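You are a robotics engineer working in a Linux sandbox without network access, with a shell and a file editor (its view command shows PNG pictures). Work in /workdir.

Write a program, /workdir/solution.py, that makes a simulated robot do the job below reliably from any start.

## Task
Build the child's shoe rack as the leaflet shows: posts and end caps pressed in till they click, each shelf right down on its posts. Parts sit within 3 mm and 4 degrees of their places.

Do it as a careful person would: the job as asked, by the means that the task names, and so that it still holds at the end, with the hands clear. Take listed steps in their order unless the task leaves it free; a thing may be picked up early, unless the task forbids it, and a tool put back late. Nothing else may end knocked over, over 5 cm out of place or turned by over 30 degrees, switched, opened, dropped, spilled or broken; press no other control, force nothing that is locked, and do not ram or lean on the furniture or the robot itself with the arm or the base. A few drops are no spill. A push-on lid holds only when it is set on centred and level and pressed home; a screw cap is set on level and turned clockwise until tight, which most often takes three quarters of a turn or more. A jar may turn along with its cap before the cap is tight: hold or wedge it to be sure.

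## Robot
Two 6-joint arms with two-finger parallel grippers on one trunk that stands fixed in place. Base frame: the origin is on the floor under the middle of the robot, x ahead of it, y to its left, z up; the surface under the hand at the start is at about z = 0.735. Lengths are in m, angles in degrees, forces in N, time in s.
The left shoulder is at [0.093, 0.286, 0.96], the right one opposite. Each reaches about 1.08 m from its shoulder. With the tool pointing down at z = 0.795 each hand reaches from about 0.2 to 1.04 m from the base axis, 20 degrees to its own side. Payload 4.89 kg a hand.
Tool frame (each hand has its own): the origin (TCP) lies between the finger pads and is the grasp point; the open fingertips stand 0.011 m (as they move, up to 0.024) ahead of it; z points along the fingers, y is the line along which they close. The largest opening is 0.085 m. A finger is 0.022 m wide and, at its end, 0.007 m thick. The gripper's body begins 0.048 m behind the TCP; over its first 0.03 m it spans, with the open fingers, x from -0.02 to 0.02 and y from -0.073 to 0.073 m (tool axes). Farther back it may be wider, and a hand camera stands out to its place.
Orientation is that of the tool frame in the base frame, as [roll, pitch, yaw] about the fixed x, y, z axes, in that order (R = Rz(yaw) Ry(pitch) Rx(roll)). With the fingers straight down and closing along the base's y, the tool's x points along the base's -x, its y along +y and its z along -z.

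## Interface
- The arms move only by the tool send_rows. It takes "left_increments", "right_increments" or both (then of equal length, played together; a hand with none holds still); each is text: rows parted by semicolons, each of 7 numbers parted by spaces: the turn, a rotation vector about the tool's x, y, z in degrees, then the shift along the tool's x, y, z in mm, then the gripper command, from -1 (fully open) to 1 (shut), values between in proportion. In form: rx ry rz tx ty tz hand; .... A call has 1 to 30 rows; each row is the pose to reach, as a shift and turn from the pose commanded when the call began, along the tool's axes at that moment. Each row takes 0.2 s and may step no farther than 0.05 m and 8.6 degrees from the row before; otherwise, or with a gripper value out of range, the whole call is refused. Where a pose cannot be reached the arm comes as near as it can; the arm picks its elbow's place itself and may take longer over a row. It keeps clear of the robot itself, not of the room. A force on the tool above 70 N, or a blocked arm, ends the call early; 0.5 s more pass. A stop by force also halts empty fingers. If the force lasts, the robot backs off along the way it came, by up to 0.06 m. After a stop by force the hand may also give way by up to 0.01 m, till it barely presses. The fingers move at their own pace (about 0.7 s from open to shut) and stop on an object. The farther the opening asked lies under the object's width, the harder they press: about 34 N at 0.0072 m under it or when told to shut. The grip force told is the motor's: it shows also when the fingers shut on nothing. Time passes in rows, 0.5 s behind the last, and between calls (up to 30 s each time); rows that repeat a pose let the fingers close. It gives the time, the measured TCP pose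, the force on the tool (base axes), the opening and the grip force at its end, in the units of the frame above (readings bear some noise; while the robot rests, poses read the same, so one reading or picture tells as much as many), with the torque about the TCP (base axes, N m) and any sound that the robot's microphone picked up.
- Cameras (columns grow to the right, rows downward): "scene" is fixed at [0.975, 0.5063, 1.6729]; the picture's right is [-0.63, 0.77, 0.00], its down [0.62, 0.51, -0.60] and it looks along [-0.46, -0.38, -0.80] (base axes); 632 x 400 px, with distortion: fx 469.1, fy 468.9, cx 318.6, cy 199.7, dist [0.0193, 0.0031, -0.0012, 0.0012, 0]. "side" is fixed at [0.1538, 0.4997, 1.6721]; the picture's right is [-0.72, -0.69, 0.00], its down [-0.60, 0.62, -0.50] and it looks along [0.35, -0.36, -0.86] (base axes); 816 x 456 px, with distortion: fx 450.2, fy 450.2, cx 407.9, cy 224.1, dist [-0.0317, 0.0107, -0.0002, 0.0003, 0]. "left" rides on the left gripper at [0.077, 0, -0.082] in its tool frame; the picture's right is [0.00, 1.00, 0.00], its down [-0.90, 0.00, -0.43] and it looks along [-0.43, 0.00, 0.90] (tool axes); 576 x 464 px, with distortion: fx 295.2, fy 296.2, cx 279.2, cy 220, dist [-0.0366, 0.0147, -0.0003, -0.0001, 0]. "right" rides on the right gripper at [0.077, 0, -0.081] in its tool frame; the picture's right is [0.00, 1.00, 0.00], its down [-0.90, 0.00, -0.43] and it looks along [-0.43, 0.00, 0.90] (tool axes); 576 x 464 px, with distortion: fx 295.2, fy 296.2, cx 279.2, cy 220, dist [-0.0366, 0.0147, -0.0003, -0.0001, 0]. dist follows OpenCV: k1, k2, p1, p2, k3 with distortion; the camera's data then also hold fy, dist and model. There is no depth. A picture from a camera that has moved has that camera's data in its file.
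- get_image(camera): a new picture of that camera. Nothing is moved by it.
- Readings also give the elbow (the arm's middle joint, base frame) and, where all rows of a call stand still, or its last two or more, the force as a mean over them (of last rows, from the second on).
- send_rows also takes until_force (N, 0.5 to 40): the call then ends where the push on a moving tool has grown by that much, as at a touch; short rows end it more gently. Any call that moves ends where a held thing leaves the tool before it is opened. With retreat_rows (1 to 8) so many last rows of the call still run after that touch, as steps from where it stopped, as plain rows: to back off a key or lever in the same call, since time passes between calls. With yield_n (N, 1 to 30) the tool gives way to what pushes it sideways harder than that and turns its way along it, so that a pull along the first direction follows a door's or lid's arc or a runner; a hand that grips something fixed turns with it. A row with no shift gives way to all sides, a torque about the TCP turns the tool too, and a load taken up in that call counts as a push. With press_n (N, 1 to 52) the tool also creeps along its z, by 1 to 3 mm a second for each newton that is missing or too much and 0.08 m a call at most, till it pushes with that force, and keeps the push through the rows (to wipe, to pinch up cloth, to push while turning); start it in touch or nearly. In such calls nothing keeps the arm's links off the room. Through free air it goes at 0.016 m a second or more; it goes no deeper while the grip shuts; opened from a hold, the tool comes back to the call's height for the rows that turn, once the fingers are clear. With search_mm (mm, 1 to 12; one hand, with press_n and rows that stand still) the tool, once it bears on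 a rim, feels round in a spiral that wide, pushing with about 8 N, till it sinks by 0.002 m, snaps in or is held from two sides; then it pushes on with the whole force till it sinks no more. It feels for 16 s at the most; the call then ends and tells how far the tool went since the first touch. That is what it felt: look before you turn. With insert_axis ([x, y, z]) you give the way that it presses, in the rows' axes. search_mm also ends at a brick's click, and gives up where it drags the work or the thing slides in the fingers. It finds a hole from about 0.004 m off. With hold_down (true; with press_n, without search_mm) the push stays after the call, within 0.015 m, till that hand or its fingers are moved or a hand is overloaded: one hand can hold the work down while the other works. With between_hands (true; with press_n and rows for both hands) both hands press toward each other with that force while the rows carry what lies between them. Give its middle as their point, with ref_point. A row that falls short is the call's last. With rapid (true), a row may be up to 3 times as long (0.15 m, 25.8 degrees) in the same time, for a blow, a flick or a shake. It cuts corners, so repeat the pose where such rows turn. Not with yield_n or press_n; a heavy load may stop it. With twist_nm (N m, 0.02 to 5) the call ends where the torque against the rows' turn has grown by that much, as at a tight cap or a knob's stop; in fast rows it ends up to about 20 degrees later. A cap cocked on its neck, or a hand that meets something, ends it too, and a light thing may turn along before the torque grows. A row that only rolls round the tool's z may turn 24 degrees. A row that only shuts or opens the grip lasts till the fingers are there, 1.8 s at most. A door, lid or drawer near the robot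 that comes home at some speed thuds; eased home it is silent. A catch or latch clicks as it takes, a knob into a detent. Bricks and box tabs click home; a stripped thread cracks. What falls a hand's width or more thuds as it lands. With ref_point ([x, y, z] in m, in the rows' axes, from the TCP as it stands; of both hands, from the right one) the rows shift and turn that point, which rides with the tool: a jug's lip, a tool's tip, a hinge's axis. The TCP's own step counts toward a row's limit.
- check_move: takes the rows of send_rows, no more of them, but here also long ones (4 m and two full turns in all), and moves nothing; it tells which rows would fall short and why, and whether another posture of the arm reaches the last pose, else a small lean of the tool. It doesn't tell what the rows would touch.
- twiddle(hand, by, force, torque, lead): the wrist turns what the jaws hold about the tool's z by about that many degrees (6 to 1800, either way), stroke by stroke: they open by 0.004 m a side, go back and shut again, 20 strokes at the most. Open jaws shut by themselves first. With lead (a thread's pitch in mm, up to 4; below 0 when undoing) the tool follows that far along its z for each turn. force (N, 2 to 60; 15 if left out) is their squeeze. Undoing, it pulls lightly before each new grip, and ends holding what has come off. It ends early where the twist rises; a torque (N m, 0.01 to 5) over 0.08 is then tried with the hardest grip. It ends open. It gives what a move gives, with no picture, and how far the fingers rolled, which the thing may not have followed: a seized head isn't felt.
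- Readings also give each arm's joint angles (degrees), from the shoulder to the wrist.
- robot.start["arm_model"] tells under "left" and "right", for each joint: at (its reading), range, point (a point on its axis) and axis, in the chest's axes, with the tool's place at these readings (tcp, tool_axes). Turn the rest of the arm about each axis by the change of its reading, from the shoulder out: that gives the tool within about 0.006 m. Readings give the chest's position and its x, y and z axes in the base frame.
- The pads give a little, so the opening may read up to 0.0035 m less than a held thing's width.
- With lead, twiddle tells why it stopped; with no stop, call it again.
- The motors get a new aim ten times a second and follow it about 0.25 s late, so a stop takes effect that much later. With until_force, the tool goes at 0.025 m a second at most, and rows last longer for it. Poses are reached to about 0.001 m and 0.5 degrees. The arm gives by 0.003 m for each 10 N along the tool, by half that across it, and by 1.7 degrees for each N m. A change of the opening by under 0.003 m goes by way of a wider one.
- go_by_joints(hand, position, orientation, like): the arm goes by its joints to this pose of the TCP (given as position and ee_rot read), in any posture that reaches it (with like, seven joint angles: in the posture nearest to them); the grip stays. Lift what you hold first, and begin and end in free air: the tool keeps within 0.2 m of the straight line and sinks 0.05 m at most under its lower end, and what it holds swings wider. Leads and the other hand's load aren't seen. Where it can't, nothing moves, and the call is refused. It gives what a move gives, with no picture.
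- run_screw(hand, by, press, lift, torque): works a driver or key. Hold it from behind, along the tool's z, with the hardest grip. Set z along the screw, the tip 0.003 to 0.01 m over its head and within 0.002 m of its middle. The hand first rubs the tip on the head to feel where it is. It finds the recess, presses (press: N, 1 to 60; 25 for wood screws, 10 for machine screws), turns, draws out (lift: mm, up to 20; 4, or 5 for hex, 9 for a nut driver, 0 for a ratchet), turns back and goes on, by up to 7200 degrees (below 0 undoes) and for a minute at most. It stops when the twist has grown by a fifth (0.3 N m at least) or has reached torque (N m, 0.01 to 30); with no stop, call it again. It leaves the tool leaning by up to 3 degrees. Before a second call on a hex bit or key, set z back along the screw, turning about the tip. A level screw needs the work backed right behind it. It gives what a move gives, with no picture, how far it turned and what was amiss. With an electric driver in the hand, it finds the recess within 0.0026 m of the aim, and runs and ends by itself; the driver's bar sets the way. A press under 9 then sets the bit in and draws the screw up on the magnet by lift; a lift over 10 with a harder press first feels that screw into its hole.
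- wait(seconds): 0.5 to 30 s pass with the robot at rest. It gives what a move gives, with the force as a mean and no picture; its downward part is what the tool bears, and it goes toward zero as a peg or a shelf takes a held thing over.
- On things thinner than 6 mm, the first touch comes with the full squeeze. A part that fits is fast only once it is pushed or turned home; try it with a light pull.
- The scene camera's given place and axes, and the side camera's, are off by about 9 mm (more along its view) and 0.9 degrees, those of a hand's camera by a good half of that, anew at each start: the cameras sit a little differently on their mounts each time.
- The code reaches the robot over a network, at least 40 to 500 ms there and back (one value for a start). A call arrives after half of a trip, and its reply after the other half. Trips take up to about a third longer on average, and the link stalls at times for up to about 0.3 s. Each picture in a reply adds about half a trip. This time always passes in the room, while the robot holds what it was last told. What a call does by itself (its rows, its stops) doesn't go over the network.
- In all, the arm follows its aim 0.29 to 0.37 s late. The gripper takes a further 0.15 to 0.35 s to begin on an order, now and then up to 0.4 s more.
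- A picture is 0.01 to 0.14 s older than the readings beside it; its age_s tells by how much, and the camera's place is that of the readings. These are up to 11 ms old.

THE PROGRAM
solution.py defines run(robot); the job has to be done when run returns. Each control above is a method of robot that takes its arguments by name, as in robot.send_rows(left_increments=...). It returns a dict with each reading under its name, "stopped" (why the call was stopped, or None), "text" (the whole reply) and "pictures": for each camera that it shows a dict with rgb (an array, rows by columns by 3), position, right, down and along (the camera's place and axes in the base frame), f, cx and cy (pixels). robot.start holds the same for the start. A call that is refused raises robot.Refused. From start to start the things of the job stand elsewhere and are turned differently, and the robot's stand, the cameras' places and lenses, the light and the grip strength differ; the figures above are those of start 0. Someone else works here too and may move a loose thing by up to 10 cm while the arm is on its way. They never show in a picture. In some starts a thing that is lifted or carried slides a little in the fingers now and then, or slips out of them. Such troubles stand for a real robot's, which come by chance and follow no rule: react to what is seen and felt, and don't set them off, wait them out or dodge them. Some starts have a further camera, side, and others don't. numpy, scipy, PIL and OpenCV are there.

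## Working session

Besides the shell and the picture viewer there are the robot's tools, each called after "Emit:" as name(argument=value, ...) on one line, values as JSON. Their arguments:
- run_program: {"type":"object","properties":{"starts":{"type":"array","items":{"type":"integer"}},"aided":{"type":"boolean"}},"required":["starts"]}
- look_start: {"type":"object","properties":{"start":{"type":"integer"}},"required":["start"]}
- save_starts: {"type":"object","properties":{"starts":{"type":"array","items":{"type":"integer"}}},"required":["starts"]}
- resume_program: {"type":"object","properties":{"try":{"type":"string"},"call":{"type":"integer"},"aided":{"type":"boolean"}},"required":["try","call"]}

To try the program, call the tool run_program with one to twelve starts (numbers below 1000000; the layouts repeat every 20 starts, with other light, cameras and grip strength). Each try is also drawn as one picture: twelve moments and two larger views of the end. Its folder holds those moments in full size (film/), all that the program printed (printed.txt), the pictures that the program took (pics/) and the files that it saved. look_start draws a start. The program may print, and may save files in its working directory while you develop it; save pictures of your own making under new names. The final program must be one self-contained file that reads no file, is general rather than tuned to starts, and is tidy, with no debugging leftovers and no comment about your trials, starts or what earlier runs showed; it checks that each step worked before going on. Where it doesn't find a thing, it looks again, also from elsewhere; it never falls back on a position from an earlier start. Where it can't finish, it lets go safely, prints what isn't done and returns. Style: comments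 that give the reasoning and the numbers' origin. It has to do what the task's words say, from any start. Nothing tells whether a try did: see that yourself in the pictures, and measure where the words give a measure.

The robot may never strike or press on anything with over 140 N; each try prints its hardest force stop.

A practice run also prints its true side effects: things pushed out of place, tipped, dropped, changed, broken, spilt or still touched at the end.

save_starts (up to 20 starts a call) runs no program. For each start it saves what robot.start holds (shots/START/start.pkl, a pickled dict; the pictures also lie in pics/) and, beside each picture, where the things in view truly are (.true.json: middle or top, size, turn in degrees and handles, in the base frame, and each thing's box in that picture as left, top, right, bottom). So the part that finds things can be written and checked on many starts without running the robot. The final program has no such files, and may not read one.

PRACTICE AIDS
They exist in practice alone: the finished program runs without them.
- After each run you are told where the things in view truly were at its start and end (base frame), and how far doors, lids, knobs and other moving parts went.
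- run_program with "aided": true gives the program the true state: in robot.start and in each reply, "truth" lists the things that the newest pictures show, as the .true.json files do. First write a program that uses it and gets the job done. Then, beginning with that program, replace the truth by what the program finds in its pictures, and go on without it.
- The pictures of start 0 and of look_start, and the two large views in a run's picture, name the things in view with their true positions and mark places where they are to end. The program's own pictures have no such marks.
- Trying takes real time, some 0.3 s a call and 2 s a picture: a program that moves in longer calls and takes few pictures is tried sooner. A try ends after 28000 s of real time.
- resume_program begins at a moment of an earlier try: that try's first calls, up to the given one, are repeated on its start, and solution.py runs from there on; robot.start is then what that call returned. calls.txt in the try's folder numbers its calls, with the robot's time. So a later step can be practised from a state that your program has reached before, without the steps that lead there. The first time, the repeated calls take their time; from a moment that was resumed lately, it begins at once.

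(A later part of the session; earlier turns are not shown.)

```bash
cd /workdir; cat src/c_motion.py src/d_grasps.py
```

```text
# ------------------------------------------------------------------ moving

OPEN = 0.085
SLOW = 0.003    # m a row (0.015 m/s) where a touch is expected
CARRY = 0.02    # m a row (0.1 m/s) with a part in the fingers
WRIST = 0.242   # from the TCP back to where the last two joints' axes cross
# Degrees kept from the two ends of each joint's range; the third joint is fixed. The arm's model
# is good to 0.006, and an elbow bent by 25 degrees stays 0.02 short of the full reach.
JOINT_SPARE = np.array([(6, 6, 0, 23, 6, 6, 6), (-6, -6, 0, -6, -6, -6, -6)])


class Trouble(Exception):
    """A step did not work; the text says what was seen or felt."""


class Arm:
    """One arm with its camera, and the part (load) that it holds at the pose grip."""

    def __init__(self, robot, name, sounds):
        self.robot, self.name, self.side = robot, name, 1 if name == 'left' else -1
        self.width, self.load, self.grip, self.sounds = OPEN, None, None, sounds
        self.model = {key: np.array(value, float) for key, value in robot.start['arm_model'][name].items()}
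        self.chest = frame(robot.start['chest position'], np.array(robot.start['chest axes']).T)
        self.read(robot.start)
        self.mount = inv(self.pose) @ camera_pose(robot.start['pictures'][name])
        self.camera_error = np.zeros(6)

    def read(self, reply):
        self.pose = frame(reply[self.name + '_position'], turn('xyz', reply[self.name + '_ee_rot']))
        self.joints = np.array(reply[self.name + '_joint angles'], float)
        self.tool_in_model = inv(self.links(self.joints)[-1]) @ self.pose   # so that it is exact right here
        self.opening = reply[self.name + '_opening']
        self.sounds.append(str(reply.get('heard')))
        if self.load and self.opening < 0.012:   # every part is 0.018 or more across
            name, self.load = self.load.name, None
            raise Trouble(f'the {name} has left the fingers')

    def look(self):
        reply = self.robot.get_image(camera=self.name)
        self.sounds.append(str(reply.get('heard')))
        view = View(reply['pictures'][self.name], self.mount, self.camera_error, self.opening)
        self.pose = view.tool   # newer and finer than the last reading
        return view

    def rows(self, poses):
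        """Rows from the measured pose: the commanded one isn't told, and the two drift apart."""
        steps = [inv(self.pose) @ pose for pose in poses]
        return {self.name + '_increments': '; '.join(
            ' '.join('%.3f' % number for number in
                     (*np.degrees(rotvec(step[:3, :3])), *step[:3, 3] * 1000, 1 - 2 * self.width / OPEN))
            for step in steps)}

    def move(self, *goals, stride=0.04, **guard):
        """Go through the goals in straight lines; False if the robot stopped on the way."""
        poses = [pose for start, end in zip((self.pose, *goals), goals) for pose in between(start, end, stride)]
        for first in range(0, len(poses), 30):
            reply = self.robot.send_rows(**self.rows(poses[first:first + 30]), **guard)
            self.read(reply)
            if reply['stopped']:
                return False
        return True

    def rise(self, by, stride=CARRY):
        self.move(shifted(self.pose, UP * by), stride=stride)

    def set_fingers(self, width):
        self.width = width
        self.move(self.pose)

    def settle(self, goal, points=((0, 0, 0),), within=0.0006):
        """Bring these points of the tool frame to where goal has them.

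        A move ends a millimetre and half a degree off, so what is left is asked for again.
        """
        for attempt in range(6):
            miss = apply(goal, points) - apply(self.pose, points)
            if norm(miss[:, :2], axis=1).max() < within and abs(miss[:, 2].mean()) < 0.0015:
                return
            with_turn = attempt == 0 or (len(points) > 1 and attempt < 3)
            self.move(goal if with_turn else shifted(self.pose, 0.8 * miss.mean(0)), stride=CARRY / 2)

    def links(self, joints):
        """For each joint, the pose that takes the arm's model to where that link now is."""
        poses = [self.chest]
        for angle, axis, point in zip(np.radians(joints - self.model['at']), self.model['axis'], self.model['point']):
            poses.append(poses[-1] @ frame(point) @ twist([0, 0, 0, *axis * angle]) @ frame(-point))
        return np.array(poses[1:])

    def joint_points(self, links):
        return np.einsum('kij,kj->ki', links[:, :3, :3], self.model['point']) + links[:, :3, 3]

    def solve(self, goal, joints):
        """Joint angles for a pose, in the posture of the given ones; None if out of reach."""
        low, high = self.model['range'].T + JOINT_SPARE
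        low, high = np.minimum(low, self.joints - 1), np.maximum(high, self.joints + 1)
        for _ in range(30):
            links = self.links(joints)
            tool = links[-1] @ self.tool_in_model
            miss = np.r_[goal[:3, 3] - tool[:3, 3], rotvec(goal[:3, :3] @ tool[:3, :3].T)]
            if norm(miss) < 0.002:
                return joints if np.all((joints >= low) & (joints <= high)) else None
            axes = np.einsum('kij,kj->ki', links[:, :3, :3], self.model['axis'])
            slopes = np.c_[np.cross(axes, tool[:3, 3] - self.joint_points(links)), axes]
            change = slopes @ np.linalg.solve(slopes.T @ slopes + 1e-4 * np.eye(6), miss)
            joints = joints + np.degrees(change) * min(1, 0.3 / abs(change).max())
        return None

    def body_balls(self, pose, joints):
        """Balls that cover the forearm, the wrist's housings and the hand without its fingers."""
        elbow, first, second = self.joint_points(self.links(joints))[3:6]
        wrist = apply(pose, (0, 0, -WRIST))
        return np.vstack([np.c_[np.linspace(elbow, first, 6), np.full(6, 0.06)],
                          np.c_[[second, (first + second) / 2, (second + wrist) / 2, wrist], np.full(4, 0.065)],
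                          np.c_[apply(pose, HAND_BALLS[:, :3]), HAND_BALLS[:, 3]]])


# The workplace, in the layout's frame: on the table, under the middle of the bottom
# shelf's place, x away from the robot.
BOARD_AREA = np.array([(-0.23, -0.45), (0.12, 0.45)])
BLOCKS_AHEAD = 0.073
LEAFLET_AHEAD = 0.184         # give or take some centimetres; it is measured
TABLE_EDGE = -0.25
WALL = 0.594                  # on the left
TALLEST = 0.35                # nothing is higher than the finished rack
STANDOFF = 0.05               # height over the grasp from which a part is looked at


def from_leaflet(leaflet, points):
    """Distance from a wedge that holds the card and the stand behind it."""
    x, y, z = apply(inv(leaflet), points).T
    return np.max([0.477 * z - 0.879 * x - 0.001, abs(y) - 0.225, z - 0.27], 0)


def on_board(points):
    return np.all((points[..., :2] > BOARD_AREA[0]) & (points[..., :2] < BOARD_AREA[1]), -1)


class Room:
    """All that an arm must keep clear of: workplace, parts and the other arm."""

    def __init__(self, layout, leaflet, parts, other_arm):
        self.to_layout, self.leaflet = inv(layout), leaflet
        self.tree = cKDTree(np.vstack([np.zeros((1, 3))] + [apply(part.pose, CLOUD[part.kind]) for part in parts]),
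                            balanced_tree=False)
        self.other = other_arm.body_balls(other_arm.pose, other_arm.joints)

    def gap(self, points, radii=0.0):
        """The least room, up to some centimetres, between these balls and anything else."""
        local = apply(self.to_layout, points)
        other = norm(points[:, None] - self.other[:, :3], axis=2) - self.other[:, 3] - 0.03
        return np.min(np.min([local[:, 2] - BOARD * on_board(local), WALL - local[:, 1],
                              self.tree.query(points, distance_upper_bound=np.max(radii) + 0.06)[0],
                              from_leaflet(self.leaflet, points), other.min(1)], 0) - radii)

    def allows(self, arm, poses, margin, width, load=None, joints=None):
        """The joint angles at the last pose if all can be reached with margin to spare, else None.

        load: points in the tool frame that are carried along.
        """
        hand, joints = np.vstack([finger_balls(width), HAND_BALLS]), arm.joints if joints is None else joints
        for pose in poses:
            if self.gap(apply(pose, hand[:, :3]), hand[:, 3]) < margin:
                return None
            if load is not None and self.gap(apply(pose, load)) < margin:
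                return None
        for pose in poses:
            joints = arm.solve(pose, joints)
            if joints is None:
                return None
            body = arm.body_balls(pose, joints)
            if self.gap(body[:, :3], body[:, 3]) < margin:
                return None
        return joints

    def way_out(self, balls, along):
        """Shifts that lead these balls from a narrow place up into the open, or None.

        Each step goes where there is most room; along is one more direction worth trying.
        """
        ways = np.array([UP, along] + [turn('yz', [lean, bearing])[:, 2]
                                       for lean in (25, 50, 80) for bearing in range(0, 360, 45)]) * 0.012
        shifts, needed = [np.zeros(3)], 5
        while balls[:, 2].min() + shifts[-1][2] < TABLE + TALLEST:
            gaps = [self.gap(balls[:, :3] + shifts[-1] + ways[0], balls[:, 3])]
            if gaps[0] < 0.01:
                gaps += [self.gap(balls[:, :3] + shifts[-1] + way, balls[:, 3]) for way in ways[1:]]
                needed = max(needed, len(shifts) + 1)
            best = np.argmax(np.minimum(gaps, 0.01) + 0.15 * ways[:len(gaps), 2])
            if gaps[best] < min(0.0005 * len(shifts), 0.003) or len(shifts) > 50:
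                return None
            shifts.append(shifts[-1] + ways[best])
        return (shifts + [shifts[-1] + UP * STANDOFF])[1:needed]

    def route(self, arm, goal, width):
        """Corners of the lowest clear way to goal: up as far as needed, across, and down."""
        load = None
        if arm.load:
            cloud = CLOUD[arm.load.kind]
            load = apply(arm.grip, cloud[::max(1, len(cloud) // 500)])
        lowest = min(arm.pose[2, 3], goal[2, 3])
        for height in np.arange(lowest, max(lowest + 0.01, TABLE + 0.56), 0.02):
            up, over = [shifted(pose, UP * max(0, height - pose[2, 3])) for pose in (arm.pose, goal)]
            joints = self.allows(arm, [up] + between(up, over, 0.025), 0.015, width, load)
            if joints is not None and self.allows(arm, between(over, goal, 0.02), 0.0, width, load, joints) is not None:
                return [corner for corner, end in ((up, arm.pose), (over, goal)) if corner[2, 3] > end[2, 3]] + [goal]
        return None


# ------------------------------------------------------------------ grasps

# The point of each part that the fingers take, and how far before the TCP it then lies.
# A post is held 0.015 under its top, so that the finger links pass over its neighbours;
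# a cap by the very tips, which must not reach below its head; a shelf by its middle slat.
HOLD = {'post': (0.125, 0.0), 'cap': (0.0205, 0.02), 'shelf': (0.0062, 0.006)}
# A fallen peg leaves less room under it, and may be free to grasp only elsewhere along it.
FALLEN_HOLDS = {'post': list(itertools.product((0.12, 0.1, 0.075), (0.008, 0.018, 0.0225))),
                'cap': [(0.0205, 0.016), (0.0205, 0.02)]}
STEM_HOLD = (0.007, 0.021)    # for a cap that stands on its crown
# A fallen shelf may have a post sticking through it, and be free only on another slat or aside.
SHELF_HOLDS = list(itertools.product((0, -0.025, 0.025, -0.05, 0.05), SLAT_PITCH * np.arange(-2, 3), [0]))
APPROACH_WIDTH = {'post': 0.036, 'cap': 0.04, 'shelf': 0.029}


def grasp_of(height, ahead, axes):
    return frame(UP * height - axes[:, 2] * ahead, axes)


def grasps(part, in_passing):
    """(pose of the part, pose of the hand in its frame), the handiest first.

    in_passing: the part is only to be moved to a free place, so a worse hold will do.
    The pads always close square to a peg. The hand's slant to a fallen peg is how far it will
    lean when the peg stands again, so a small slant counts as much as a small lean now.
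    """
    def strain(pose, grasp):
        hand = pose @ grasp
        lean, slant = 180 - tilt(hand), 180 - tilt(grasp)
        yaw = abs(np.degrees(np.arctan2(hand[0, 1], hand[1, 1])))
        if lean > 61:
            return np.inf
        if part.kind == 'shelf':   # off its middle, its weight tries to turn it in the fingers
            return lean + slant + 0.3 * yaw + 1000 * norm(grasp[:2, 3])
        if not in_passing:
            return 3 * lean + yaw + 30 * max(0, hand[0, 2] * -3)
        return (1.5 * slant + lean + 0.2 * yaw + 200 * abs(hand[2, 1])
                + 1000 * abs(norm(grasp[:3, 3] - UP * HOLD[part.kind][0])))

    poses = [part.pose]
    if part.kind == 'shelf':
        holds, slants = (SHELF_HOLDS, (0, 20, -20)) if in_passing else ([(0, 0, 0)], [0])
        choices = [shifted(grasp_of(*HOLD['shelf'], down(yaw, slant)), hold)
                   for hold in holds for yaw in (0, 180) for slant in slants]
    else:
        holds, slants = [HOLD[part.kind]], (0, 15, 25, 35)
        if in_passing:
            holds, slants = FALLEN_HOLDS[part.kind], (0, 20, 35, 45, 55, 70, 90, 110, 135, 155, 180)
            if part.kind == 'post' and part.fallen:   # its two ends are alike
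                poses.append(peg_pose('post', part.middle, -part.pose[:3, 2]))
                slants = slants[:7]
            elif part.kind == 'cap' and tilt(part.pose) > 135:
                holds = [STEM_HOLD]
        choices = [grasp_of(*hold, turn('yz', [-slant, spin]) @ down(flip)) for slant in slants
                   for spin in range(0, 360, 15) for flip in (0, 180)[:1 + (0 < slant < 180)] for hold in holds]
    ranked = sorted(((strain(*pair), pair) for pair in itertools.product(poses, choices)), key=lambda one: one[0])
    return [pair for cost, pair in ranked if cost < np.inf]


def centred(grip, grasp, kind):
    """Where the pads put a part as they close: parallel to them, and midway as was planned."""
    if kind == 'shelf':
        axes = swing(grip[:3, 1], (0, np.sign(grip[1, 1]), 0)) @ grip[:3, :3]
    else:
        axes = swing(grip[:3, 2], grip[:3, 2] * (1, 0, 1) / norm(grip[::2, 2])) @ grip[:3, :3]
    return frame(apply(grip, grasp[:3, 3]) * (1, 0, 1) - axes @ grasp[:3, 3], axes)


def carrying_poses(kind, pose, hand, seat):
    """Poses, the least turned first, in which a hand that holds a part at pose would have it at seat."""
    if kind == 'shelf':
        ends = [seat @ frame(axes=turn('z', 180 * (pose[:3, 0] @ seat[:3, 0] < 0)))]
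    else:   # a peg may end turned any way about the vertical
        middle, axes = Part(kind, seat).middle, swing(pose[:3, 2], seat[:3, 2]) @ pose[:3, :3]
        ends = [frame(middle, turn('z', spin) @ axes) @ frame(-UP * LENGTH[kind] / 2)
                for spin in sorted(range(-150, 181, 30), key=abs)]
    return [end @ inv(pose) @ hand for end in ends]


def moved(before, after, kind):
    """How far the part's outermost points lie apart in two poses."""
    points = CORNERS if kind == 'shelf' else [UP * 0, UP * LENGTH[kind]]
    return norm(apply(before, points) - apply(after, points), axis=1).max()
```

```bash
cd /workdir; sed -n 1,390p src/e_task.py
```

```text
# ------------------------------------------------------------------ the job

LOOK_WIDTH = 0.03             # nearly shut fingers hide the least of a picture
# Places (x, y) over the left half of the table to look from, for a first and a second round.
# The fingertips hide what lies ahead of the camera, so some are beyond the posts.
LOOKOUTS = [((0.06, 0.08), (0.16, 0.3), (-0.14, 0.3), (-0.14, 0.06)),
            ((-0.2, 0.18), (-0.02, 0.4), (0.22, 0.38), (0.2, 0.1))]
# Turns of the hand for close looks; the later ones look into the gap behind the rack.
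SIDES = [down(*angles) for angles in ((0, 20, 22), (0, -5, 0), (0, 20, -22), (0, 40, 0), (0, 0, 30), (0, 0, -30),
                                      (90, 0, 0), (-90, 0, 0), (90, -20, 0), (-90, -20, 0), (90, 20, 0), (0, -20, 0))]
# How a held part may have moved since the last look, along and about the tool's axes.
# The flat pads centre it in y and hardly let it turn; it slides along z.
PLAY = {'post': (0.001, 0.001, 0.003, 0.3, 0.3, 0.001),
        'cap': (0.001, 0.001, 0.002, 0.1, 0.2, 0.001),
        'shelf': (0.002, 0.001, 0.004, 1, 1, 1)}
LEVEL_SHELF = (0.01, 0.01, 0.001, 0.05, 0.05, 3)
ANY_WAY = (0.004, 0.004, 0.004, 3, 3, 3)
# A mouth takes in what is aimed within 0.002. After a miss the aim is measured anew and then
# varied, first along the tool's x: there the camera's slanting view is the least sure.
AIMS = [(0, 0), (0, 0), (0.0017, 0), (-0.0017, 0), (0, 0.0017), (0, -0.0017), (0.0034, 0), (-0.0034, 0)]
PATIENCE = 8                  # steps in a row, with no part fitted, before giving up; twice that while they go well


class Builder:
    """Knows where the parts lie and what has been built, and does the steps."""

    def __init__(self, robot):
        self.robot = robot
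        self.sounds = []                      # what was heard since the last peg was fitted
        self.arms = {1: Arm(robot, 'left', self.sounds), -1: Arm(robot, 'right', self.sounds)}
        self.arm = self.arms[1]               # the one at work; the other waits aside
        # Until the kit has been seen, the table between the hands is the place to look at.
        self.layout = frame((*(self.arms[1].pose + self.arms[-1].pose)[:2, 3] / 2, TABLE))
        self.leaflet = frame()                # on the floor, out of the way, until it is measured from above
        self.rack = None                      # pose of the bottom shelf
        self.level = 0                        # index of the top shelf so far
        self.fitted = set()                   # (level, corner) of the pegs that are home
        self.loose, self.blocks = [], []
        self.first_views = []                 # of the table before anything could fall
        self.mistakes = []                    # places where a peg seemed to be and was not
        self.setbacks = 0                     # steps since a part was last fitted

    # ---- what stands where

    def shelf_at(self, level):
        return Part(SHELVES[level], shifted(self.rack, UP * STOREY * level))

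    def peg_at(self, level, corner):
        foot = apply(self.shelf_at(level).pose, CORNERS[corner] + UP * (RIM - DEPTH))
        return Part(PEGS[level], frame(foot))

    def empty_sockets(self):
        return [corner for corner in range(4) if (self.level, corner) not in self.fitted]

    def built(self):
        if self.rack is None:
            return []
        return [self.shelf_at(k) for k in range(self.level + 1)] + [self.peg_at(*key) for key in self.fitted]

    def spare(self, kind):
        return [part for part in self.loose if part.kind == kind]

    def missing(self, kind):
        """How many posts or caps are neither in the rack nor known to lie somewhere."""
        return COUNT[kind] - sum(part.kind == kind for part in self.built() + self.loose)

    def room(self, without=None):
        parts = [part for part in self.built() + self.loose + self.blocks if part not in (without, self.arm.load)]
        return Room(self.layout, self.leaflet, parts, self.arms[-self.arm.side])

    def side_of(self, point):
        return 1 if apply(inv(self.layout), point)[1] > 0 else -1

    def on_table(self, points):
        """Whether a part can be there; a margin leaves out the bright strip along the table's edge."""
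        local = apply(inv(self.layout), points)
        return (local[..., 0] > TABLE_EDGE + 0.025) & (abs(local[..., 1]) < WALL) & (from_leaflet(self.leaflet, points) > 0.003)

    # ---- getting about

    def travel(self, goal, width=None):
        """Take the working hand to goal by a clear way; False if there is none."""
        arm = self.arm
        corners = self.room().route(arm, goal, arm.opening if arm.load else max(width, arm.opening))
        if corners is None:
            return False
        if not arm.load:
            arm.width = width
        arm.move(*corners, stride=CARRY if arm.load else 0.04)
        if norm(arm.pose[:3, 3] - goal[:3, 3]) > 0.012:
            raise Trouble('the hand was stopped on its way')
        return True

    def park(self):
        """Beside the board's end, above the finished rack, and short of the wall."""
        for x in (-0.1, -0.05, 0.0):
            if self.travel(frame(apply(self.layout, (x, 0.36 * self.arm.side, 0.45)), down()), LOOK_WIDTH):
                return

    def use(self, side):
        if side != self.arm.side:
            self.park()
            self.arm = self.arms[side]

    def look_at(self, point, distance, axes):
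        """A view with point in its middle, or None if the hand cannot go there."""
        camera = axes @ self.arm.mount[:3]
        goal = frame(point - camera[:, 2] * distance - camera[:, 3], axes)
        return self.arm.look() if self.travel(goal, LOOK_WIDTH) else None

    def look_down_at(self, point, distance):
        """The camera leans 25 degrees, so at a pitch of 25 it looks straight down."""
        for farther, pitch in itertools.product((0, 0.1, 0.2), (25, 10, 0, -10, -20, 40)):
            view = self.look_at(point, distance + farther, down(0, pitch))
            if view:
                return view
        raise Trouble('there is no place to look from')

    def look_round(self, point, distances, without=None):
        """Up to four views of a point from different sides, with nothing in the line of sight."""
        views, room = [], self.room(without)
        for axes in SIDES:
            for distance in distances:
                sight = point - np.arange(0.05, distance, 0.01)[:, None] * (axes @ self.arm.mount[:3, 2])
                view = len(views) < 4 and room.gap(sight) > 0.01 and self.look_at(point, distance, axes)
                if view:
                    views.append(view)
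                    break
        if len(views) < 2:
            raise Trouble('there are not two places to look from')
        return views

    # ---- finding things

    def locate_shelf(self, views, shelf, free=range(4), least=0.5):
        """Measure a level shelf; if it isn't where it was, search round about."""
        pose, share = fit(views, marks(shelf, free), shelf.pose, LEVEL_SHELF)
        if share < 0.8:   # a fit one slat off still explains half of the outline
            guess = search_shelf(views[0], shelf.name, shelf.middle, (0.3, 0.3))
            other = fit(views, marks(shelf, free), guess, LEVEL_SHELF)
            if other[1] > share + 0.05:
                pose, share = other
        if share < least:
            raise Trouble(f'the {shelf.name} shelf is not clearly seen')
        shelf.pose = levelled(pose)

    def locate_rack(self, views):
        top = self.shelf_at(self.level)
        self.locate_shelf(views, top, self.empty_sockets(), 0.4)
        self.rack = shifted(top.pose, -UP * STOREY * self.level)

    def find_shelves(self):
        """Find the three shelves on the board; the bottom one stays where it is."""
        for x, y in ((0, 0), (0, 0), (0, 0.2), (0, -0.2), (0.15, 0), (-0.12, 0)):
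            view = self.look_down_at(apply(self.layout, (x, y, 0)), 0.58)
            middle = np.array([*view.place[:2], TABLE + BOARD + RIM])
            found = [fit([view], marks(Part(name, None)), search_shelf(view, name, middle),
                         (0.01, 0.01, 0.01, 0.05, 0.05, 3), reaches=(7, 5, 3, 2)) for name in SHELVES]
            poses = [frame((*pose[:2, 3], middle[2]), turn('z', heading(pose))) for pose, _ in found]
            if found[0][1] > 0.5:
                self.rack = poses[0]
                if not self.blocks:
                    self.layout = shifted(self.rack, -UP * (RIM + BOARD))
            if min(share for _, share in found) > 0.5:
                self.loose = [Part(name, pose) for name, pose in zip(SHELVES[1:], poses[1:])]
                return
        raise Trouble('the three shelves were not found')

    def calibrate(self):
        """Measure how this hand's camera sits on its mount, and how high the shelves lie.

        It is off by some 5 mm and half a degree, and a socket needs 2 mm. Only the true
        mounting lets the shelves lie still between views with the hand turned and tipped.
        """
        arm = self.arm
        for _ in range(3):
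            views = [self.look_at(apply(self.layout, (x, y * arm.side, 0.03)), 0.37, down(yaw, pitch))
                     for x, y, yaw, pitch in ((-0.03, 0.2, 0, 35), (0, 0.1, 60 * arm.side, 5), (0, 0, 0, -8),
                                              (0, 0, -60 * arm.side, 5), (0, 0, 0, 25))]
            views = [view for view in views if view]
            shelves = [self.shelf_at(0)] + self.spare('shelf')
            pairs = list(itertools.product(views, range(len(shelves))))

            def shelf_pose(x, k):
                return shelves[k].pose @ twist([*x[7 + 3 * k:9 + 3 * k], x[6], 0, 0, x[9 + 3 * k]])

            sights = [(view, pieces, cue, lambda x, view=view, k=k: inv(view.told @ twist(x[:6])) @ shelf_pose(x, k))
                      for view, k in pairs for pieces, cue in marks(shelves[k])]
            spread = [0.005] * 3 + [0.01] * 3 + [0.01] + [0.01, 0.01, 0.03] * len(shelves)
            x, tally = track(sights, spread, (15, 11, 8, 5, 3, 2))
            hits, visible = tally[::2].T
            if len(views) >= 4 and np.all((hits > 0.5 * visible) | (visible < 150)):
                arm.camera_error = x[:6]
                for k, shelf in enumerate(shelves):
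                    shelf.pose = shelf_pose(x, k)
                self.rack = shelves[0].pose
                self.layout[2, 3] = self.rack[2, 3] - RIM - BOARD
                return
            self.find_shelves()   # one of them has been moved meanwhile
        raise Trouble(f'the {arm.name} camera could not be calibrated')

    def find_loose_shelf(self, views, shelf):
        """Most likely it lies flat on the board, under where it was last seen."""
        shelf.pose = frame((*shelf.middle[:2], self.rack[2, 3]), turn('z', heading(shelf.pose)))
        views = sorted(views, key=lambda view: -np.sum((cue_of(view.rgb, shelf.name) > HUE[shelf.name][1]) > view.hidden))[:5]
        pose, share = fit(views, marks(shelf), shelf.pose, (0.01, 0.01, 0.002, 1, 1, 3))
        if share < 0.7:
            guess = search_fallen_shelf(views, shelf.name, shelf.middle + UP * 0.06)
            pose, share = max((fit(views, marks(shelf), guess @ frame((0, slats * SLAT_PITCH, 0)), ANY_WAY, reaches=(5, 3, 2))
                               for slats in (0, 1, -1)), key=lambda found: found[1])
        if share < 0.4:
            raise Trouble(f'the {shelf.name} shelf is not to be found')
        shelf.pose = pose
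        if not shelf.fallen:
            shelf.pose = levelled(pose)

    def spots(self, views, kind, floor):
        """(best views, place) for the spots that may be a post's dark top or a white cap.

        floor: the height over the table on or a little above which the peg rests.
        """
        lowest = floor + {'post': 0.132, 'cap': 0.012}[kind]
        spots = []
        for _, place, best in find_spots(views, kind, apply(self.layout, UP * lowest), 0.056):
            if self.on_table(place) and all(norm((place - other) * (1, 1, 0.3)) > 0.016 for _, other in spots):
                spots.append((best, place))
        return spots[:30]

    def add_best(self, rated, least):
        """Take as many of these (rating, part) pairs as are missing; two pegs can't be in one place."""
        def core(peg):
            return apply(peg.pose, np.linspace(UP * 0.008, UP * (LENGTH[peg.kind] - 0.008), 16))

        def doubted(pair):
            return pair[0] - 0.15 * sum(norm(pair[1].middle - place) < 0.02 for place in self.mistakes), pair[1]

        for rating, part in sorted(map(doubted, rated), key=lambda pair: -pair[0]):
            others = [core(other) for other in self.built() + self.loose if other.kind != 'shelf']
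            if rating > least and self.missing(part.kind) and all(cdist(core(part), other).min() > 0.013 for other in others):
                self.loose.append(part)

    def standing_posts(self, views, floor):
        """(rating, post) pairs. A small top is sooner matched by chance than a long side, so it rates less."""
        looks, rated = [(POST_TOP, 'dark')], []
        for best, top in self.spots(views, 'post', floor):
            pose = frame(top - UP * LENGTH['post'])
            pose, share = fit(best, looks, pose, (0.003, 0.003, 0.003, 0.01, 0.01, 0.01), reaches=(3, 2))
            rated.append((share - 0.15, Part('post', frame(pose[:3, 3]))))
        return rated

    def rods(self, views):
        """A finder of fallen posts that is blind to those known to stand: seen aslant, they look fallen too."""
        standing = [part for part in self.built() + self.loose if part.kind == 'post' and not part.fallen]
        return Rods(views, self.layout[2, 3], [apply(post.pose, SOLID['post'][0]) for post in standing])

    def fallen_posts(self, views, floor):
        """(rating, post) pairs. What looked like one before any could fall, such as the board's edge, is none."""
        now, before = self.rods(views), self.rods(self.first_views)
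        return [(now.score(rod[None])[0] - max(before.score(rod[None])[0] - 0.1, 0),
                 Part('post', peg_pose('post', rod[:3], rod[3:] * np.copysign(1, rod[5]))))
                for rod in now.find(self.layout[2, 3] + floor + 0.025, self.on_table)]

    def cap_at(self, views, place, without=None):
        """(share seen, cap) for a white spot."""
        gap = self.room(without).gap
        pose, share = fit_cap(views, place, gap)
        pose = peg_pose('cap', Part('cap', pose).middle, pose[:3, 2])
        afloat = gap(apply(pose, CLOUD['cap']))
        return share, Part('cap', shifted(pose, -UP * afloat * (abs(afloat) < 0.007)))

    def find_pegs(self, views, floor, doubt=0.0):
        """Add the missing posts and caps that rest at about that height over the table.

        doubt lowers the bar; a close look will tell.
        """
        if self.missing('post'):
            standing = self.standing_posts(views, floor)
            self.add_best(standing, 0.7)
            if self.missing('post'):
                self.add_best(standing + (self.fallen_posts(views, floor) if self.first_views else []), 0.4 - doubt / 2)
        if self.missing('cap'):
            self.add_best([self.cap_at(*spot) for spot in self.spots(views, 'cap', floor)], 0.58 - doubt)

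    def search(self):
        """Look over the table with both hands, and if need be over the rack, and find every part anew.

        Gives the views of the table.
        """
        views = []
        aside = turn('z', 137 * self.setbacks)[:, 0] * 0.035 * (self.setbacks > 1)   # the same views would tell the same
        for lookouts in LOOKOUTS:
            for side in (self.arm.side, -self.arm.side):
                self.use(side)
                if not self.arm.camera_error.any():
                    self.calibrate()
                views += [self.look_down_at(apply(self.layout, aside + (x, y * side, 0)), 0.52) for x, y in lookouts]
            self.loose = self.spare('shelf')
            self.locate_rack(sorted(views, key=lambda view: norm(view.place - self.rack[:3, 3]))[:3])
            for shelf in self.loose:
                self.find_loose_shelf(views, shelf)
            self.find_pegs(views, 0)
            kind = PEGS[self.level]
            if self.level and self.missing(kind):
                above = self.shelf_at(self.level).middle + UP * LENGTH[kind]
                self.find_pegs(self.look_round(above, (0.28, 0.24)), STOREY * self.level + BOARD)
            if not any(map(self.missing, COUNT)):
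                return views
        if self.first_views:
            self.find_pegs(views, 0, 0.26)
        return views

    def take_stock(self):
        """Find every part of the kit, and from the posts the blocks that they stand in."""
        self.arm = self.arms[-1]
        self.use(1)
        self.find_shelves()
        views = self.search()
        if self.missing('post'):
            raise Trouble('not all posts were found')
        feet = np.array(sorted((post.pose[:3, 3] for post in self.spare('post')), key=lambda foot: foot[1]))
        row = feet[-1] - feet[0]
        axes = turn('z', np.degrees(np.arctan2(-row[0], row[1])))
        self.blocks = [Part('block', frame(four.mean(0) - UP * BLOCK_FLOOR, axes)) for four in (feet[:4], feet[4:])]
        # Unlike the shelves, the blocks stay put: they tell best where the board is.
        self.layout = frame((*(feet.mean(0) - axes[:, 0] * BLOCKS_AHEAD)[:2], self.layout[2, 3]), axes)
        self.leaflet = search_leaflet(views, self.layout @ frame((LEAFLET_AHEAD, 0, 0)))
        self.first_views = views

    def study(self, part):
        """Measure a fallen peg from close by and from several sides, for its height above all."""
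        views = self.look_round(part.middle, (0.22, 0.32, 0.42), part)
        if part.kind == 'cap':
            share, cap = self.cap_at(views, part.middle + part.pose[:3, 2] * 0.003, part)
            part.pose = cap.pose
        else:
            rods = self.rods(views)
            rod = np.r_[part.middle, part.pose[:3, 2]]
            for view in views:
                rod = rods.refine(rod, view.place)
            share, part.pose = rods.score(rod[None])[0] + 0.15, peg_pose('post', rod[:3], rod[3:])
        if share < 0.5:
            self.mistakes.append(part.middle)
            raise Trouble(f'no {part.name} lies where one seemed to')

    def locate(self, view, part):
        """Measure a shelf or an upright peg from close by, wherever within 0.12 it now is."""
        if part.fallen:
            pose, share = fit([view], marks(part), part.pose, ANY_WAY, reaches=(4, 3))
            if share < 0.3:
                raise Trouble(f'the {part.name} is not where it was')
            part.pose = pose
            return
        if part.kind == 'shelf':
            return self.locate_shelf([view], part)
        height = LENGTH['post'] if part.kind == 'post' else 0.023
        corner, size = window(apply(part.pose, UP * height), (0.14, 0.14))
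        others = [other.middle for other in self.loose + self.built() if other is not part]
        guesses = [shifted(part.pose, spot - apply(part.pose, UP * height))
                   for _, spot in peaks(spot_scores(view, part.kind, corner, size), corner, 0.2, 0.02)]
        guesses = [guess for guess in guesses if norm(Part(part.kind, guess).middle - others, axis=1).min() > 0.015]
        for guess in sorted(guesses, key=lambda guess: moved(guess, part.pose, part.kind))[:3] + [part.pose]:
            pose, share = fit([view], marks(part)[:1], guess, (0.004, 0.004, 0.0005, 0.01, 0.01, 0.01))
            if share > 0.65:
                part.pose = frame(pose[:3, 3])
                return
        self.mistakes.append(part.middle)
        raise Trouble(f'the {part.name} is not where it was')

    def inspect(self, reach):
        """Look at the part in the fingers, which may have slid, and update grip.

        Gives the view, with what the part covers marked as hidden.
        """
        arm, part = self.arm, self.arm.load
        view = arm.look()
        looks = [(SOLID['cap'], 'any')] if part.kind == 'cap' else marks(part)
        pose = likeliest([view], looks, [shifted(view.tool @ frame((0, aside / 1000, 0)) @ arm.grip, -UP * slide / 1000)
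                                         for aside in range(-4, 5) for slide in range(-5, 17)])
        part.pose, share = fit([view], looks, pose, PLAY[part.kind], view.tool, (reach, reach, 2))
        if share < 0.35:
            arm.move(arm.pose)   # a new reading tells whether it has fallen out
            raise Trouble(f'the {part.name} lies badly in the fingers')
        arm.grip = inv(view.tool) @ part.pose
        view.cover(view.hidden, SOLID[part.kind], view.eye @ part.pose)
        view.hidden = cv2.dilate(view.hidden, np.ones((5, 5)))
        return view

    # ---- handling
```

```bash
cd /workdir; sed -n 391,770p src/e_task.py
```

```text
    def free_places(self, part, hand=None):
        """Poses at which a part can be put down with room all round, the nearest first.

        A cap belongs on the board, where it shows against the wood; a post must not topple off the table.
        With hand given, places follow for a peg that is held too far over to be stood up and is laid down.
        """
        if part.kind == 'shelf':
            places = [(x, y * side, BOARD + RIM) for side in (1, -1) for x in (-0.105, -0.09) for y in (0.303, 0.33)]
        else:
            places = [(x, y * side, BOARD) for side in (1, -1) for x in (-0.12, -0.06, 0) for y in (0.24, 0.3, 0.36)]
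        if part.kind == 'post':
            places += [(x, y * side, 0) for side in (1, -1) for x in (0.16, 0.22) for y in (0.3, 0.36, 0.42)]
        room = self.room(part)
        poses = sorted((frame(place, self.layout[:3, :3]) for place in apply(self.layout, places)),
                       key=lambda pose: norm(pose[:3, 3] - part.middle))
        if part.kind == 'shelf':
            return [pose for pose in poses if room.gap(apply(pose, CLOUD['shelf']) + UP * 0.006) > 0.005]
        free = [pose for pose in poses if room.gap(apply(pose, [UP * 0.045, UP * 0.1])) > 0.04]
        if hand is None:
            return free[:6]
        level = np.cross(hand[:3, 1], UP) / norm(hand[:2, 1])
        ring = lathe([(LENGTH[part.kind] / 2 + 0.02, 0.03)])
        roomy = [pose[:3, 3] + UP * WIDTH[part.kind] / 2 for pose in free if room.gap(apply(pose, ring)) > 0.015]
        return free[:6] + [peg_pose(part.kind, middle, way * level) for middle in roomy[:3] for way in (1, -1)]

    def plan_grasp(self, part, seat):
        """The handiest grasp that is clear of all else and can take the part to seat or a free place.

        Gives the hand's pose in the part's frame, the shifts that lead away from there, and the opening;
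        or None. A stray peg may lie in a narrow place. All else is entered square and lifted straight.
        """
        arm, room, wide = self.arm, self.room(part), APPROACH_WIDTH[part.kind]
        choices, stray = grasps(part, seat is None), seat is None and part.kind != 'shelf'
        tries = [(0.0012, wide)] if stray else [(0.005, wide), (0.003, wide), (0.0005, wide)]
        for margin, width in tries + [(0.0002, min(wide, WIDTH[part.kind] + 0.007))]:
            for pose, grasp in choices:
                hand, way = pose @ grasp, [pose[:3, 2] * STANDOFF]
                joints = room.allows(arm, [hand], margin, width)
                lying = hand if stray and (part.kind == 'cap' or width < wide) else None
                if joints is None or not any(
                           room.allows(arm, [end, shifted(end, UP * 0.06)], 0, wide, joints=joints) is not None
                           for place in (self.free_places(part, lying) if seat is None else [seat])
                           for end in carrying_poses(part.kind, pose, hand, place)):
                    continue
                if stray:   # it may touch things, and is measured to 0.003: so much is taken off its size
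                    balls = np.vstack([finger_balls(width), HAND_BALLS])
                    cloud = apply(pose, CLOUD[part.kind][::7])
                    way = room.way_out(np.vstack([np.c_[apply(hand, balls[:, :3]), balls[:, 3]],
                                                  np.c_[cloud, np.full(len(cloud), -0.003)]]), pose[:3, 2])
                    if way is None:
                        continue
                corners = [hand] + [shifted(hand, shift) for shift in way + [way[-1] + UP * 0.14]]
                path = [step for ends in zip(corners, corners[1:]) for step in between(*ends, 0.02)]
                if room.allows(arm, path, margin, width) is not None:
                    part.pose = pose
                    return grasp, way, width
        return None

    def approach(self, part, seat, plan):
        """Bring the hand before a part; gives the plan that holds once two looks have shown it in one place."""
        arm = self.arm
        for _ in range(6):
            before, (grasp, way, width) = part.pose, plan
            if not self.travel(shifted(part.pose @ grasp, way[-1]), width):
                raise Trouble(f'there is no clear way to the {part.name}')
            if len(way) > 1:   # a stray peg has just been studied; one more view would tell nothing new
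                arm.move(*[shifted(part.pose @ grasp, shift) for shift in way[:1:-1]], until_force=10)
                arm.settle(shifted(part.pose @ grasp, way[1]), within=0.001)
                return plan
            self.locate(arm.look(), part)
            if moved(before, part.pose, part.kind) < 0.004:
                before = part.pose
                arm.settle(shifted(part.pose @ grasp, 0.8 * way[0]), within=0.001)
                self.locate(arm.look(), part)
                if moved(before, part.pose, part.kind) < 0.002:
                    return plan
            plan = self.plan_grasp(part, seat)
            if plan is None:
                break
        raise Trouble(f'the {part.name} has been moved')

    def pick(self, part, seat, side):
        """Grasp and lift a part, by choice with the hand on this side; False if neither has room."""
        for side in (side, -side):
            self.use(side)
            plan = self.plan_grasp(part, seat)
            if plan:
                break
        else:
            return False
        arm, (grasp, way, _) = self.arm, self.approach(part, seat, plan)
        hold = part.pose @ grasp
        arm.move(*[shifted(hold, shift) for shift in way[:-1][:1]], hold, stride=0.005, until_force=10)
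        if arm.pose[2, 3] > hold[2, 3] + 0.003:
            raise Trouble(f'the fingers met something on their way to the {part.name}')
        arm.grip = centred(inv(arm.pose) @ part.pose, grasp, part.kind)
        arm.set_fingers(0)
        width = WIDTH['post' if part.kind == 'cap' and tilt(part.pose) > 135 else part.kind]   # by its stem
        if abs(arm.opening - width) > 0.003:
            raise Trouble(f'the fingers closed to {arm.opening:.3f} on the {part.name}')
        arm.load = part
        arm.move(*[shifted(arm.pose, shift) for shift in (way if len(way) > 1 else [UP * STANDOFF])], stride=CARRY)
        return True

    def release(self):
        arm = self.arm
        kind, arm.load = arm.load.kind, None
        # The pads held it midway: as far as it seemed to lie aside, the camera sits aside.
        arm.camera_error[0] -= apply(arm.grip, UP * HOLD[kind][0])[1] * (kind == 'post')
        arm.set_fingers(APPROACH_WIDTH[kind])
        arm.rise(STANDOFF)

    def carrying_poses(self, seat):
        arm = self.arm
        return carrying_poses(arm.load.kind, arm.pose @ arm.grip, arm.pose, seat)

    def carry(self, seats, height, aside=0):
        """Take the load over the first seat that can be reached, and give that seat."""
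        arm, room = self.arm, self.room()
        for seat in seats:
            for home in self.carrying_poses(seat):
                ahead = np.r_[-home[:2, 0], 0] / norm(home[:2, 0])
                if (room.allows(arm, [home], 0, APPROACH_WIDTH[arm.load.kind]) is not None
                        and self.travel(shifted(home, UP * height + ahead * aside))):
                    return seat
        raise Trouble(f'there is no clear way for the {arm.load.name}')

    def put_down(self):
        """Set the load down on a free place, till it touches, and let go."""
        arm, part = self.arm, self.arm.load
        seat = self.carry(self.free_places(part, arm.pose), 0.04)
        arm.move(shifted(arm.pose, -UP * 0.055), stride=SLOW, until_force=4)
        part.pose = arm.pose @ arm.grip
        if not part.fallen:
            part.pose = frame((*part.pose[:2, 3], seat[2, 3]), seat[:3, :3])
        self.release()

    def push(self, home, forces):
        """Lower the hand toward the height home, and give how far above it the hand ends.

        A chamfer can stop a push that would go on, so it is repeated while it gains way.
        The fingers hold about 23 N along a post; the forces stay below that.
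        """
        arm = self.arm
        for count, force in enumerate(forces):
            before = arm.pose[2, 3]
            arm.move(shifted(arm.pose, UP * (home - 0.012 - before)), stride=SLOW, until_force=force)
            short = arm.pose[2, 3] - home
            if self.clicked() or (count and not 0.001 < short < DEPTH / 2 and before - arm.pose[2, 3] < 0.001):
                break
        return short

    def clicked(self):
        return any('snap' in sound or 'click' in sound for sound in self.sounds)

    def insert(self, seat_now):
        """Bring the load over its seat (a function of the rack's pose) and push it in."""
        arm, part = self.arm, self.arm.load
        for aim in AIMS:
            # A peg waits 0.02 beyond its socket, so as not to hide it from the camera.
            self.carry([seat_now()], DEPTH + 0.028, 0.02 * (part.kind != 'shelf'))
            self.locate_rack([self.inspect(3)])
            offset = turn('z', heading(arm.pose)) @ (*aim, 0)
            for _ in range(3):
                leading = apply(arm.grip, CORNERS if part.kind == 'shelf' else [UP * 0])
                home = shifted(self.carrying_poses(seat_now())[0], offset)
                arm.settle(shifted(home, UP * (DEPTH + 0.004)), leading, 0.001 if part.kind == 'shelf' else 0.0006)
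                before = arm.grip
                self.inspect(2)   # a wider search could take the socket's rim for the post's foot
                if moved(before, arm.grip, part.kind) < 0.002:
                    break
            if abs(self.push(self.carrying_poses(seat_now())[0][2, 3], (10, 13, 16, 19))) < DEPTH / 3 or self.clicked():
                part.pose = seat_now()
                return self.release()
            arm.rise(0.025)
        raise Trouble(f'the {part.name} does not go in')

    def press(self, point, force):
        """Press with the shut fingertips on point; gives how far above it they stop."""
        arm = self.arm
        tip = frame(point + UP * 0.0244, down())
        if not self.travel(shifted(tip, UP * 0.025), 0):
            self.use(-arm.side)
            arm = self.arm
            if not self.travel(shifted(tip, UP * 0.025), 0):
                raise Trouble('there is no room to press')
        arm.settle(shifted(tip, UP * 0.018), within=0.0015)
        for _ in range(2):
            arm.move(shifted(arm.pose, -UP * 0.03), stride=SLOW, until_force=force)
            if self.clicked():
                break
        short = arm.pose[2, 3] - tip[2, 3]
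        arm.rise(0.03)
        return short

    # ---- the steps

    def set_out(self, part):
        """Put a part that can't be taken straight to its seat on a free place, upright if the hold allows."""
        self.use(self.side_of(part.middle))
        was_fallen = part.fallen
        if part.kind == 'cap' or part.kind == 'post' and was_fallen:
            self.study(part)
        if was_fallen and not part.fallen:
            return
        if not self.pick(part, None, self.arm.side):
            raise Trouble(f'there is no room to grasp the {part.name}')
        self.put_down()

    def turn_over(self, post):
        """Draw a post from its socket, pass it to the other hand by its foot, and stand it on a free place.

        Its ends look alike, but only one of them clicks in; after a fall it may be the wrong way up.
        """
        if not self.pick(post, post.pose, self.side_of(post.middle)):
            raise Trouble('there is no room to grasp the post')
        giver, taker = self.arm, self.arms[-self.arm.side]
        grasp = grasp_of(*HOLD['post'], down())
        # The post lies level above the rack, 40 degrees off the line of the shoulders: along that
        # line the wrists would be singular. Each hand comes and goes pointing down, on its own side.
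        meeting = frame((0.5, 0, TABLE + TALLEST + 0.09))
        hold = {arm: meeting @ frame(axes=down(40, 0, -90 * arm.side)) @ frame(-UP * (HOLD['post'][0] - LENGTH['post'] / 2))
                for arm in (giver, taker)}
        before = {arm: pose @ frame(-UP * 0.06) for arm, pose in hold.items()}
        above = {arm: frame(pose[:3, 3] + (0, 0.1 * arm.side, 0.1), down(40)) for arm, pose in before.items()}
        aslant = frame(axes=swing(-giver.grip[:3, 2], UP))   # from a hand in line with the post to the giver
        if not self.travel(above[giver] @ aslant):
            raise Trouble('there is no clear way for the post')
        giver.move(hold[giver] @ aslant, stride=CARRY)
        giver.settle(hold[giver] @ aslant, within=0.001)
        taker.width = 0.05
        taker.move(above[taker], before[taker])
        taker.settle(before[taker], within=0.001)
        if taker.move(hold[taker], stride=0.005, until_force=10):
            taker.set_fingers(0)
        taken = abs(taker.opening - WIDTH['post']) < 0.003
        leaver = giver if taken else taker
        leaver.load = None
        leaver.set_fingers(0.05)
        leaver.move(before[leaver], above[leaver])
        if not taken:
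            raise Trouble('the other hand did not get hold of the post')
        self.attempt(self.park)
        self.arm, taker.load, taker.grip = taker, post, inv(grasp)
        taker.move(above[taker], stride=CARRY)
        post.pose = taker.pose @ taker.grip
        self.put_down()

    def in_block(self, part):
        return any(np.all(abs(apply(inv(block.pose), part.pose[:3, 3])) < (0.006, 0.1, 0.01)) for block in self.blocks)

    def fit_peg(self, pegs):
        """Put one of these posts or caps into an empty socket and see that it is home."""
        def effort(part, corner):
            """Posts that stand free go first; then the working hand's side, far before near."""
            socket = self.peg_at(self.level, corner)
            side = self.side_of(socket.middle)
            return (moved(part.pose, socket.pose, part.kind) > 0.02, self.in_block(part),
                    part.kind == 'post' and self.side_of(part.middle) != side, side != self.arm.side, corner,
                    abs(part.middle[1] - socket.middle[1] - 0.08 * side))

        part, corner = min(itertools.product(pegs, self.empty_sockets()), key=lambda pair: effort(*pair))
        socket = self.peg_at(self.level, corner)
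        off = part.middle - socket.middle
        if norm(off[:2]) > 0.004 or off[2] > DEPTH / 2:   # else it has fallen right into the socket
            if not self.pick(part, socket.pose, self.side_of(socket.middle + part.middle - self.layout[:3, 3])):
                return self.set_out(part)
            self.insert(lambda: self.peg_at(self.level, corner).pose)
        if not self.clicked():   # it is in, and a push from above can be harder than the grip allows
            short = self.press(np.r_[part.middle[:2], socket.pose[2, 3] + LENGTH[part.kind]], 30)
            if not self.clicked() and part.kind == 'post' and abs(short) < 0.004:
                return self.turn_over(part)
            if not self.clicked():
                raise Trouble(f'a {part.name} stands {short * 1000:.0f} mm proud and has not clicked')
        self.sounds.clear()
        self.loose.remove(part)
        self.fitted.add((self.level, corner))

    def fit_shelf(self, part):
        """Put the next shelf on the four posts and see that it is right down."""
        off = apply(inv(self.shelf_at(self.level + 1).pose), apply(part.pose, CORNERS))
        if np.any(abs(abs(off) - abs(CORNERS[0])) > (0.004, 0.004, DEPTH * 0.7)):   # else it has fallen into place
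            self.use(self.side_of(part.middle))
            if part.fallen:
                return self.set_out(part)
            view = self.look_down_at(self.shelf_at(self.level + 1).middle, 0.26)
            self.locate_rack([view])
            # The shelf must meet the posts' tops, which may stand a little off their feet.
            tops = [(lathe([(0.0078, DEPTH - RIM)], corner)) for corner in CORNERS]
            seat = self.shelf_at(self.level + 1).pose
            pose, share = fit([view], [(tops, 'dark')], seat, (0.002, 0.002, 0.0003, 0.01, 0.01, 0.5), reaches=(4, 2))
            offset = inv(seat) @ pose if share > 0.5 else np.eye(4)
            self.locate(self.look_down_at(part.middle, 0.3), part)
            if not self.pick(part, seat, self.arm.side):
                return self.set_out(part)
            self.insert(lambda: self.shelf_at(self.level + 1).pose @ offset)
        for _ in range(4):
            seat = self.shelf_at(self.level + 1)
            part.pose, share = fit([self.look_down_at(seat.middle, 0.22)], marks(seat), part.pose, (0.003, 0.003, 0.005, 2, 2, 1))
            corners = apply(part.pose, CORNERS)
            if share < 0.6:
                break
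            if corners[:, 2].max() - seat.middle[2] < 0.0025:
                self.loose.remove(part)
                self.level += 1
                return
            self.press(corners[corners[:, 2].argmax()] + UP * RIM, 25)
        raise Trouble(f'the {part.name} shelf is not right down on its posts')

    def step(self):
        """Do the next thing that the leaflet asks for, or what that needs first."""
        kind = PEGS[self.level]
        pegs = self.spare(kind)
        fallen = [peg for peg in pegs if peg.fallen]
        standing = [peg for peg in pegs if not peg.fallen]
        if fallen and (self.setbacks < 3 or not standing):   # one that is hard to get at may wait its turn
            self.set_out(fallen[self.setbacks % len(fallen)])
        elif not self.empty_sockets():
            self.fit_shelf(next(part for part in self.loose if part.name == SHELVES[self.level + 1]))
        elif standing:
            self.fit_peg(standing)
        else:
            raise Trouble(f'a {kind} is nowhere to be seen')

    def attempt(self, action, *arguments, **named):
        """Do something and tell whether it went well. A fit that finds nothing may raise ValueError."""
        try:
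            action(*arguments, **named)
        except (Trouble, self.robot.Refused, ValueError) as trouble:
            print(f'Trouble: {trouble}.')
            return False
        return True

    def stand_clear(self):
        """Put down or let go what the working hand holds, and rise above all that may have fallen."""
        arm = self.arm
        if arm.load and not self.attempt(self.put_down) and arm.load:
            # With no free place to go to, it is lowered where it is till it rests on something.
            self.attempt(arm.move, shifted(arm.pose, -UP * 0.35), stride=0.005, until_force=4)
        arm.load = None
        if arm.width == 0:
            self.attempt(arm.set_fingers, min(arm.opening + 0.012, OPEN))
        for arm in self.arms.values():
            if arm.pose[2, 3] < TABLE + TALLEST + 0.04:
                self.attempt(arm.rise, TABLE + TALLEST + 0.05 - arm.pose[2, 3], 0.04)

    def to_do(self):
        """Names of the parts that are not yet fitted."""
        pegs = [PEGS[level] for level in range(3) for corner in range(4) if (level, corner) not in self.fitted]
        return [f'{name} shelf' for name in SHELVES[self.level + 1:]] + pegs

    def build(self):
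        """Work through the leaflet; after any trouble, look at everything anew."""
        sure = False
        while self.to_do() and self.setbacks < PATIENCE * (1 + sure):
            before = self.to_do()
            if not sure:
                self.stand_clear()
                sure = self.attempt(self.search if self.blocks else self.take_stock)
            sure = sure and self.attempt(self.step)
            self.setbacks = self.setbacks + 1 if self.to_do() == before else 0
        self.stand_clear()
        self.attempt(self.park)


def run(robot):
    builder = Builder(robot)
    builder.build()
    print('Not fitted: ' + ', '.join(builder.to_do()) if builder.to_do() else 'The shoe rack is built.')
```

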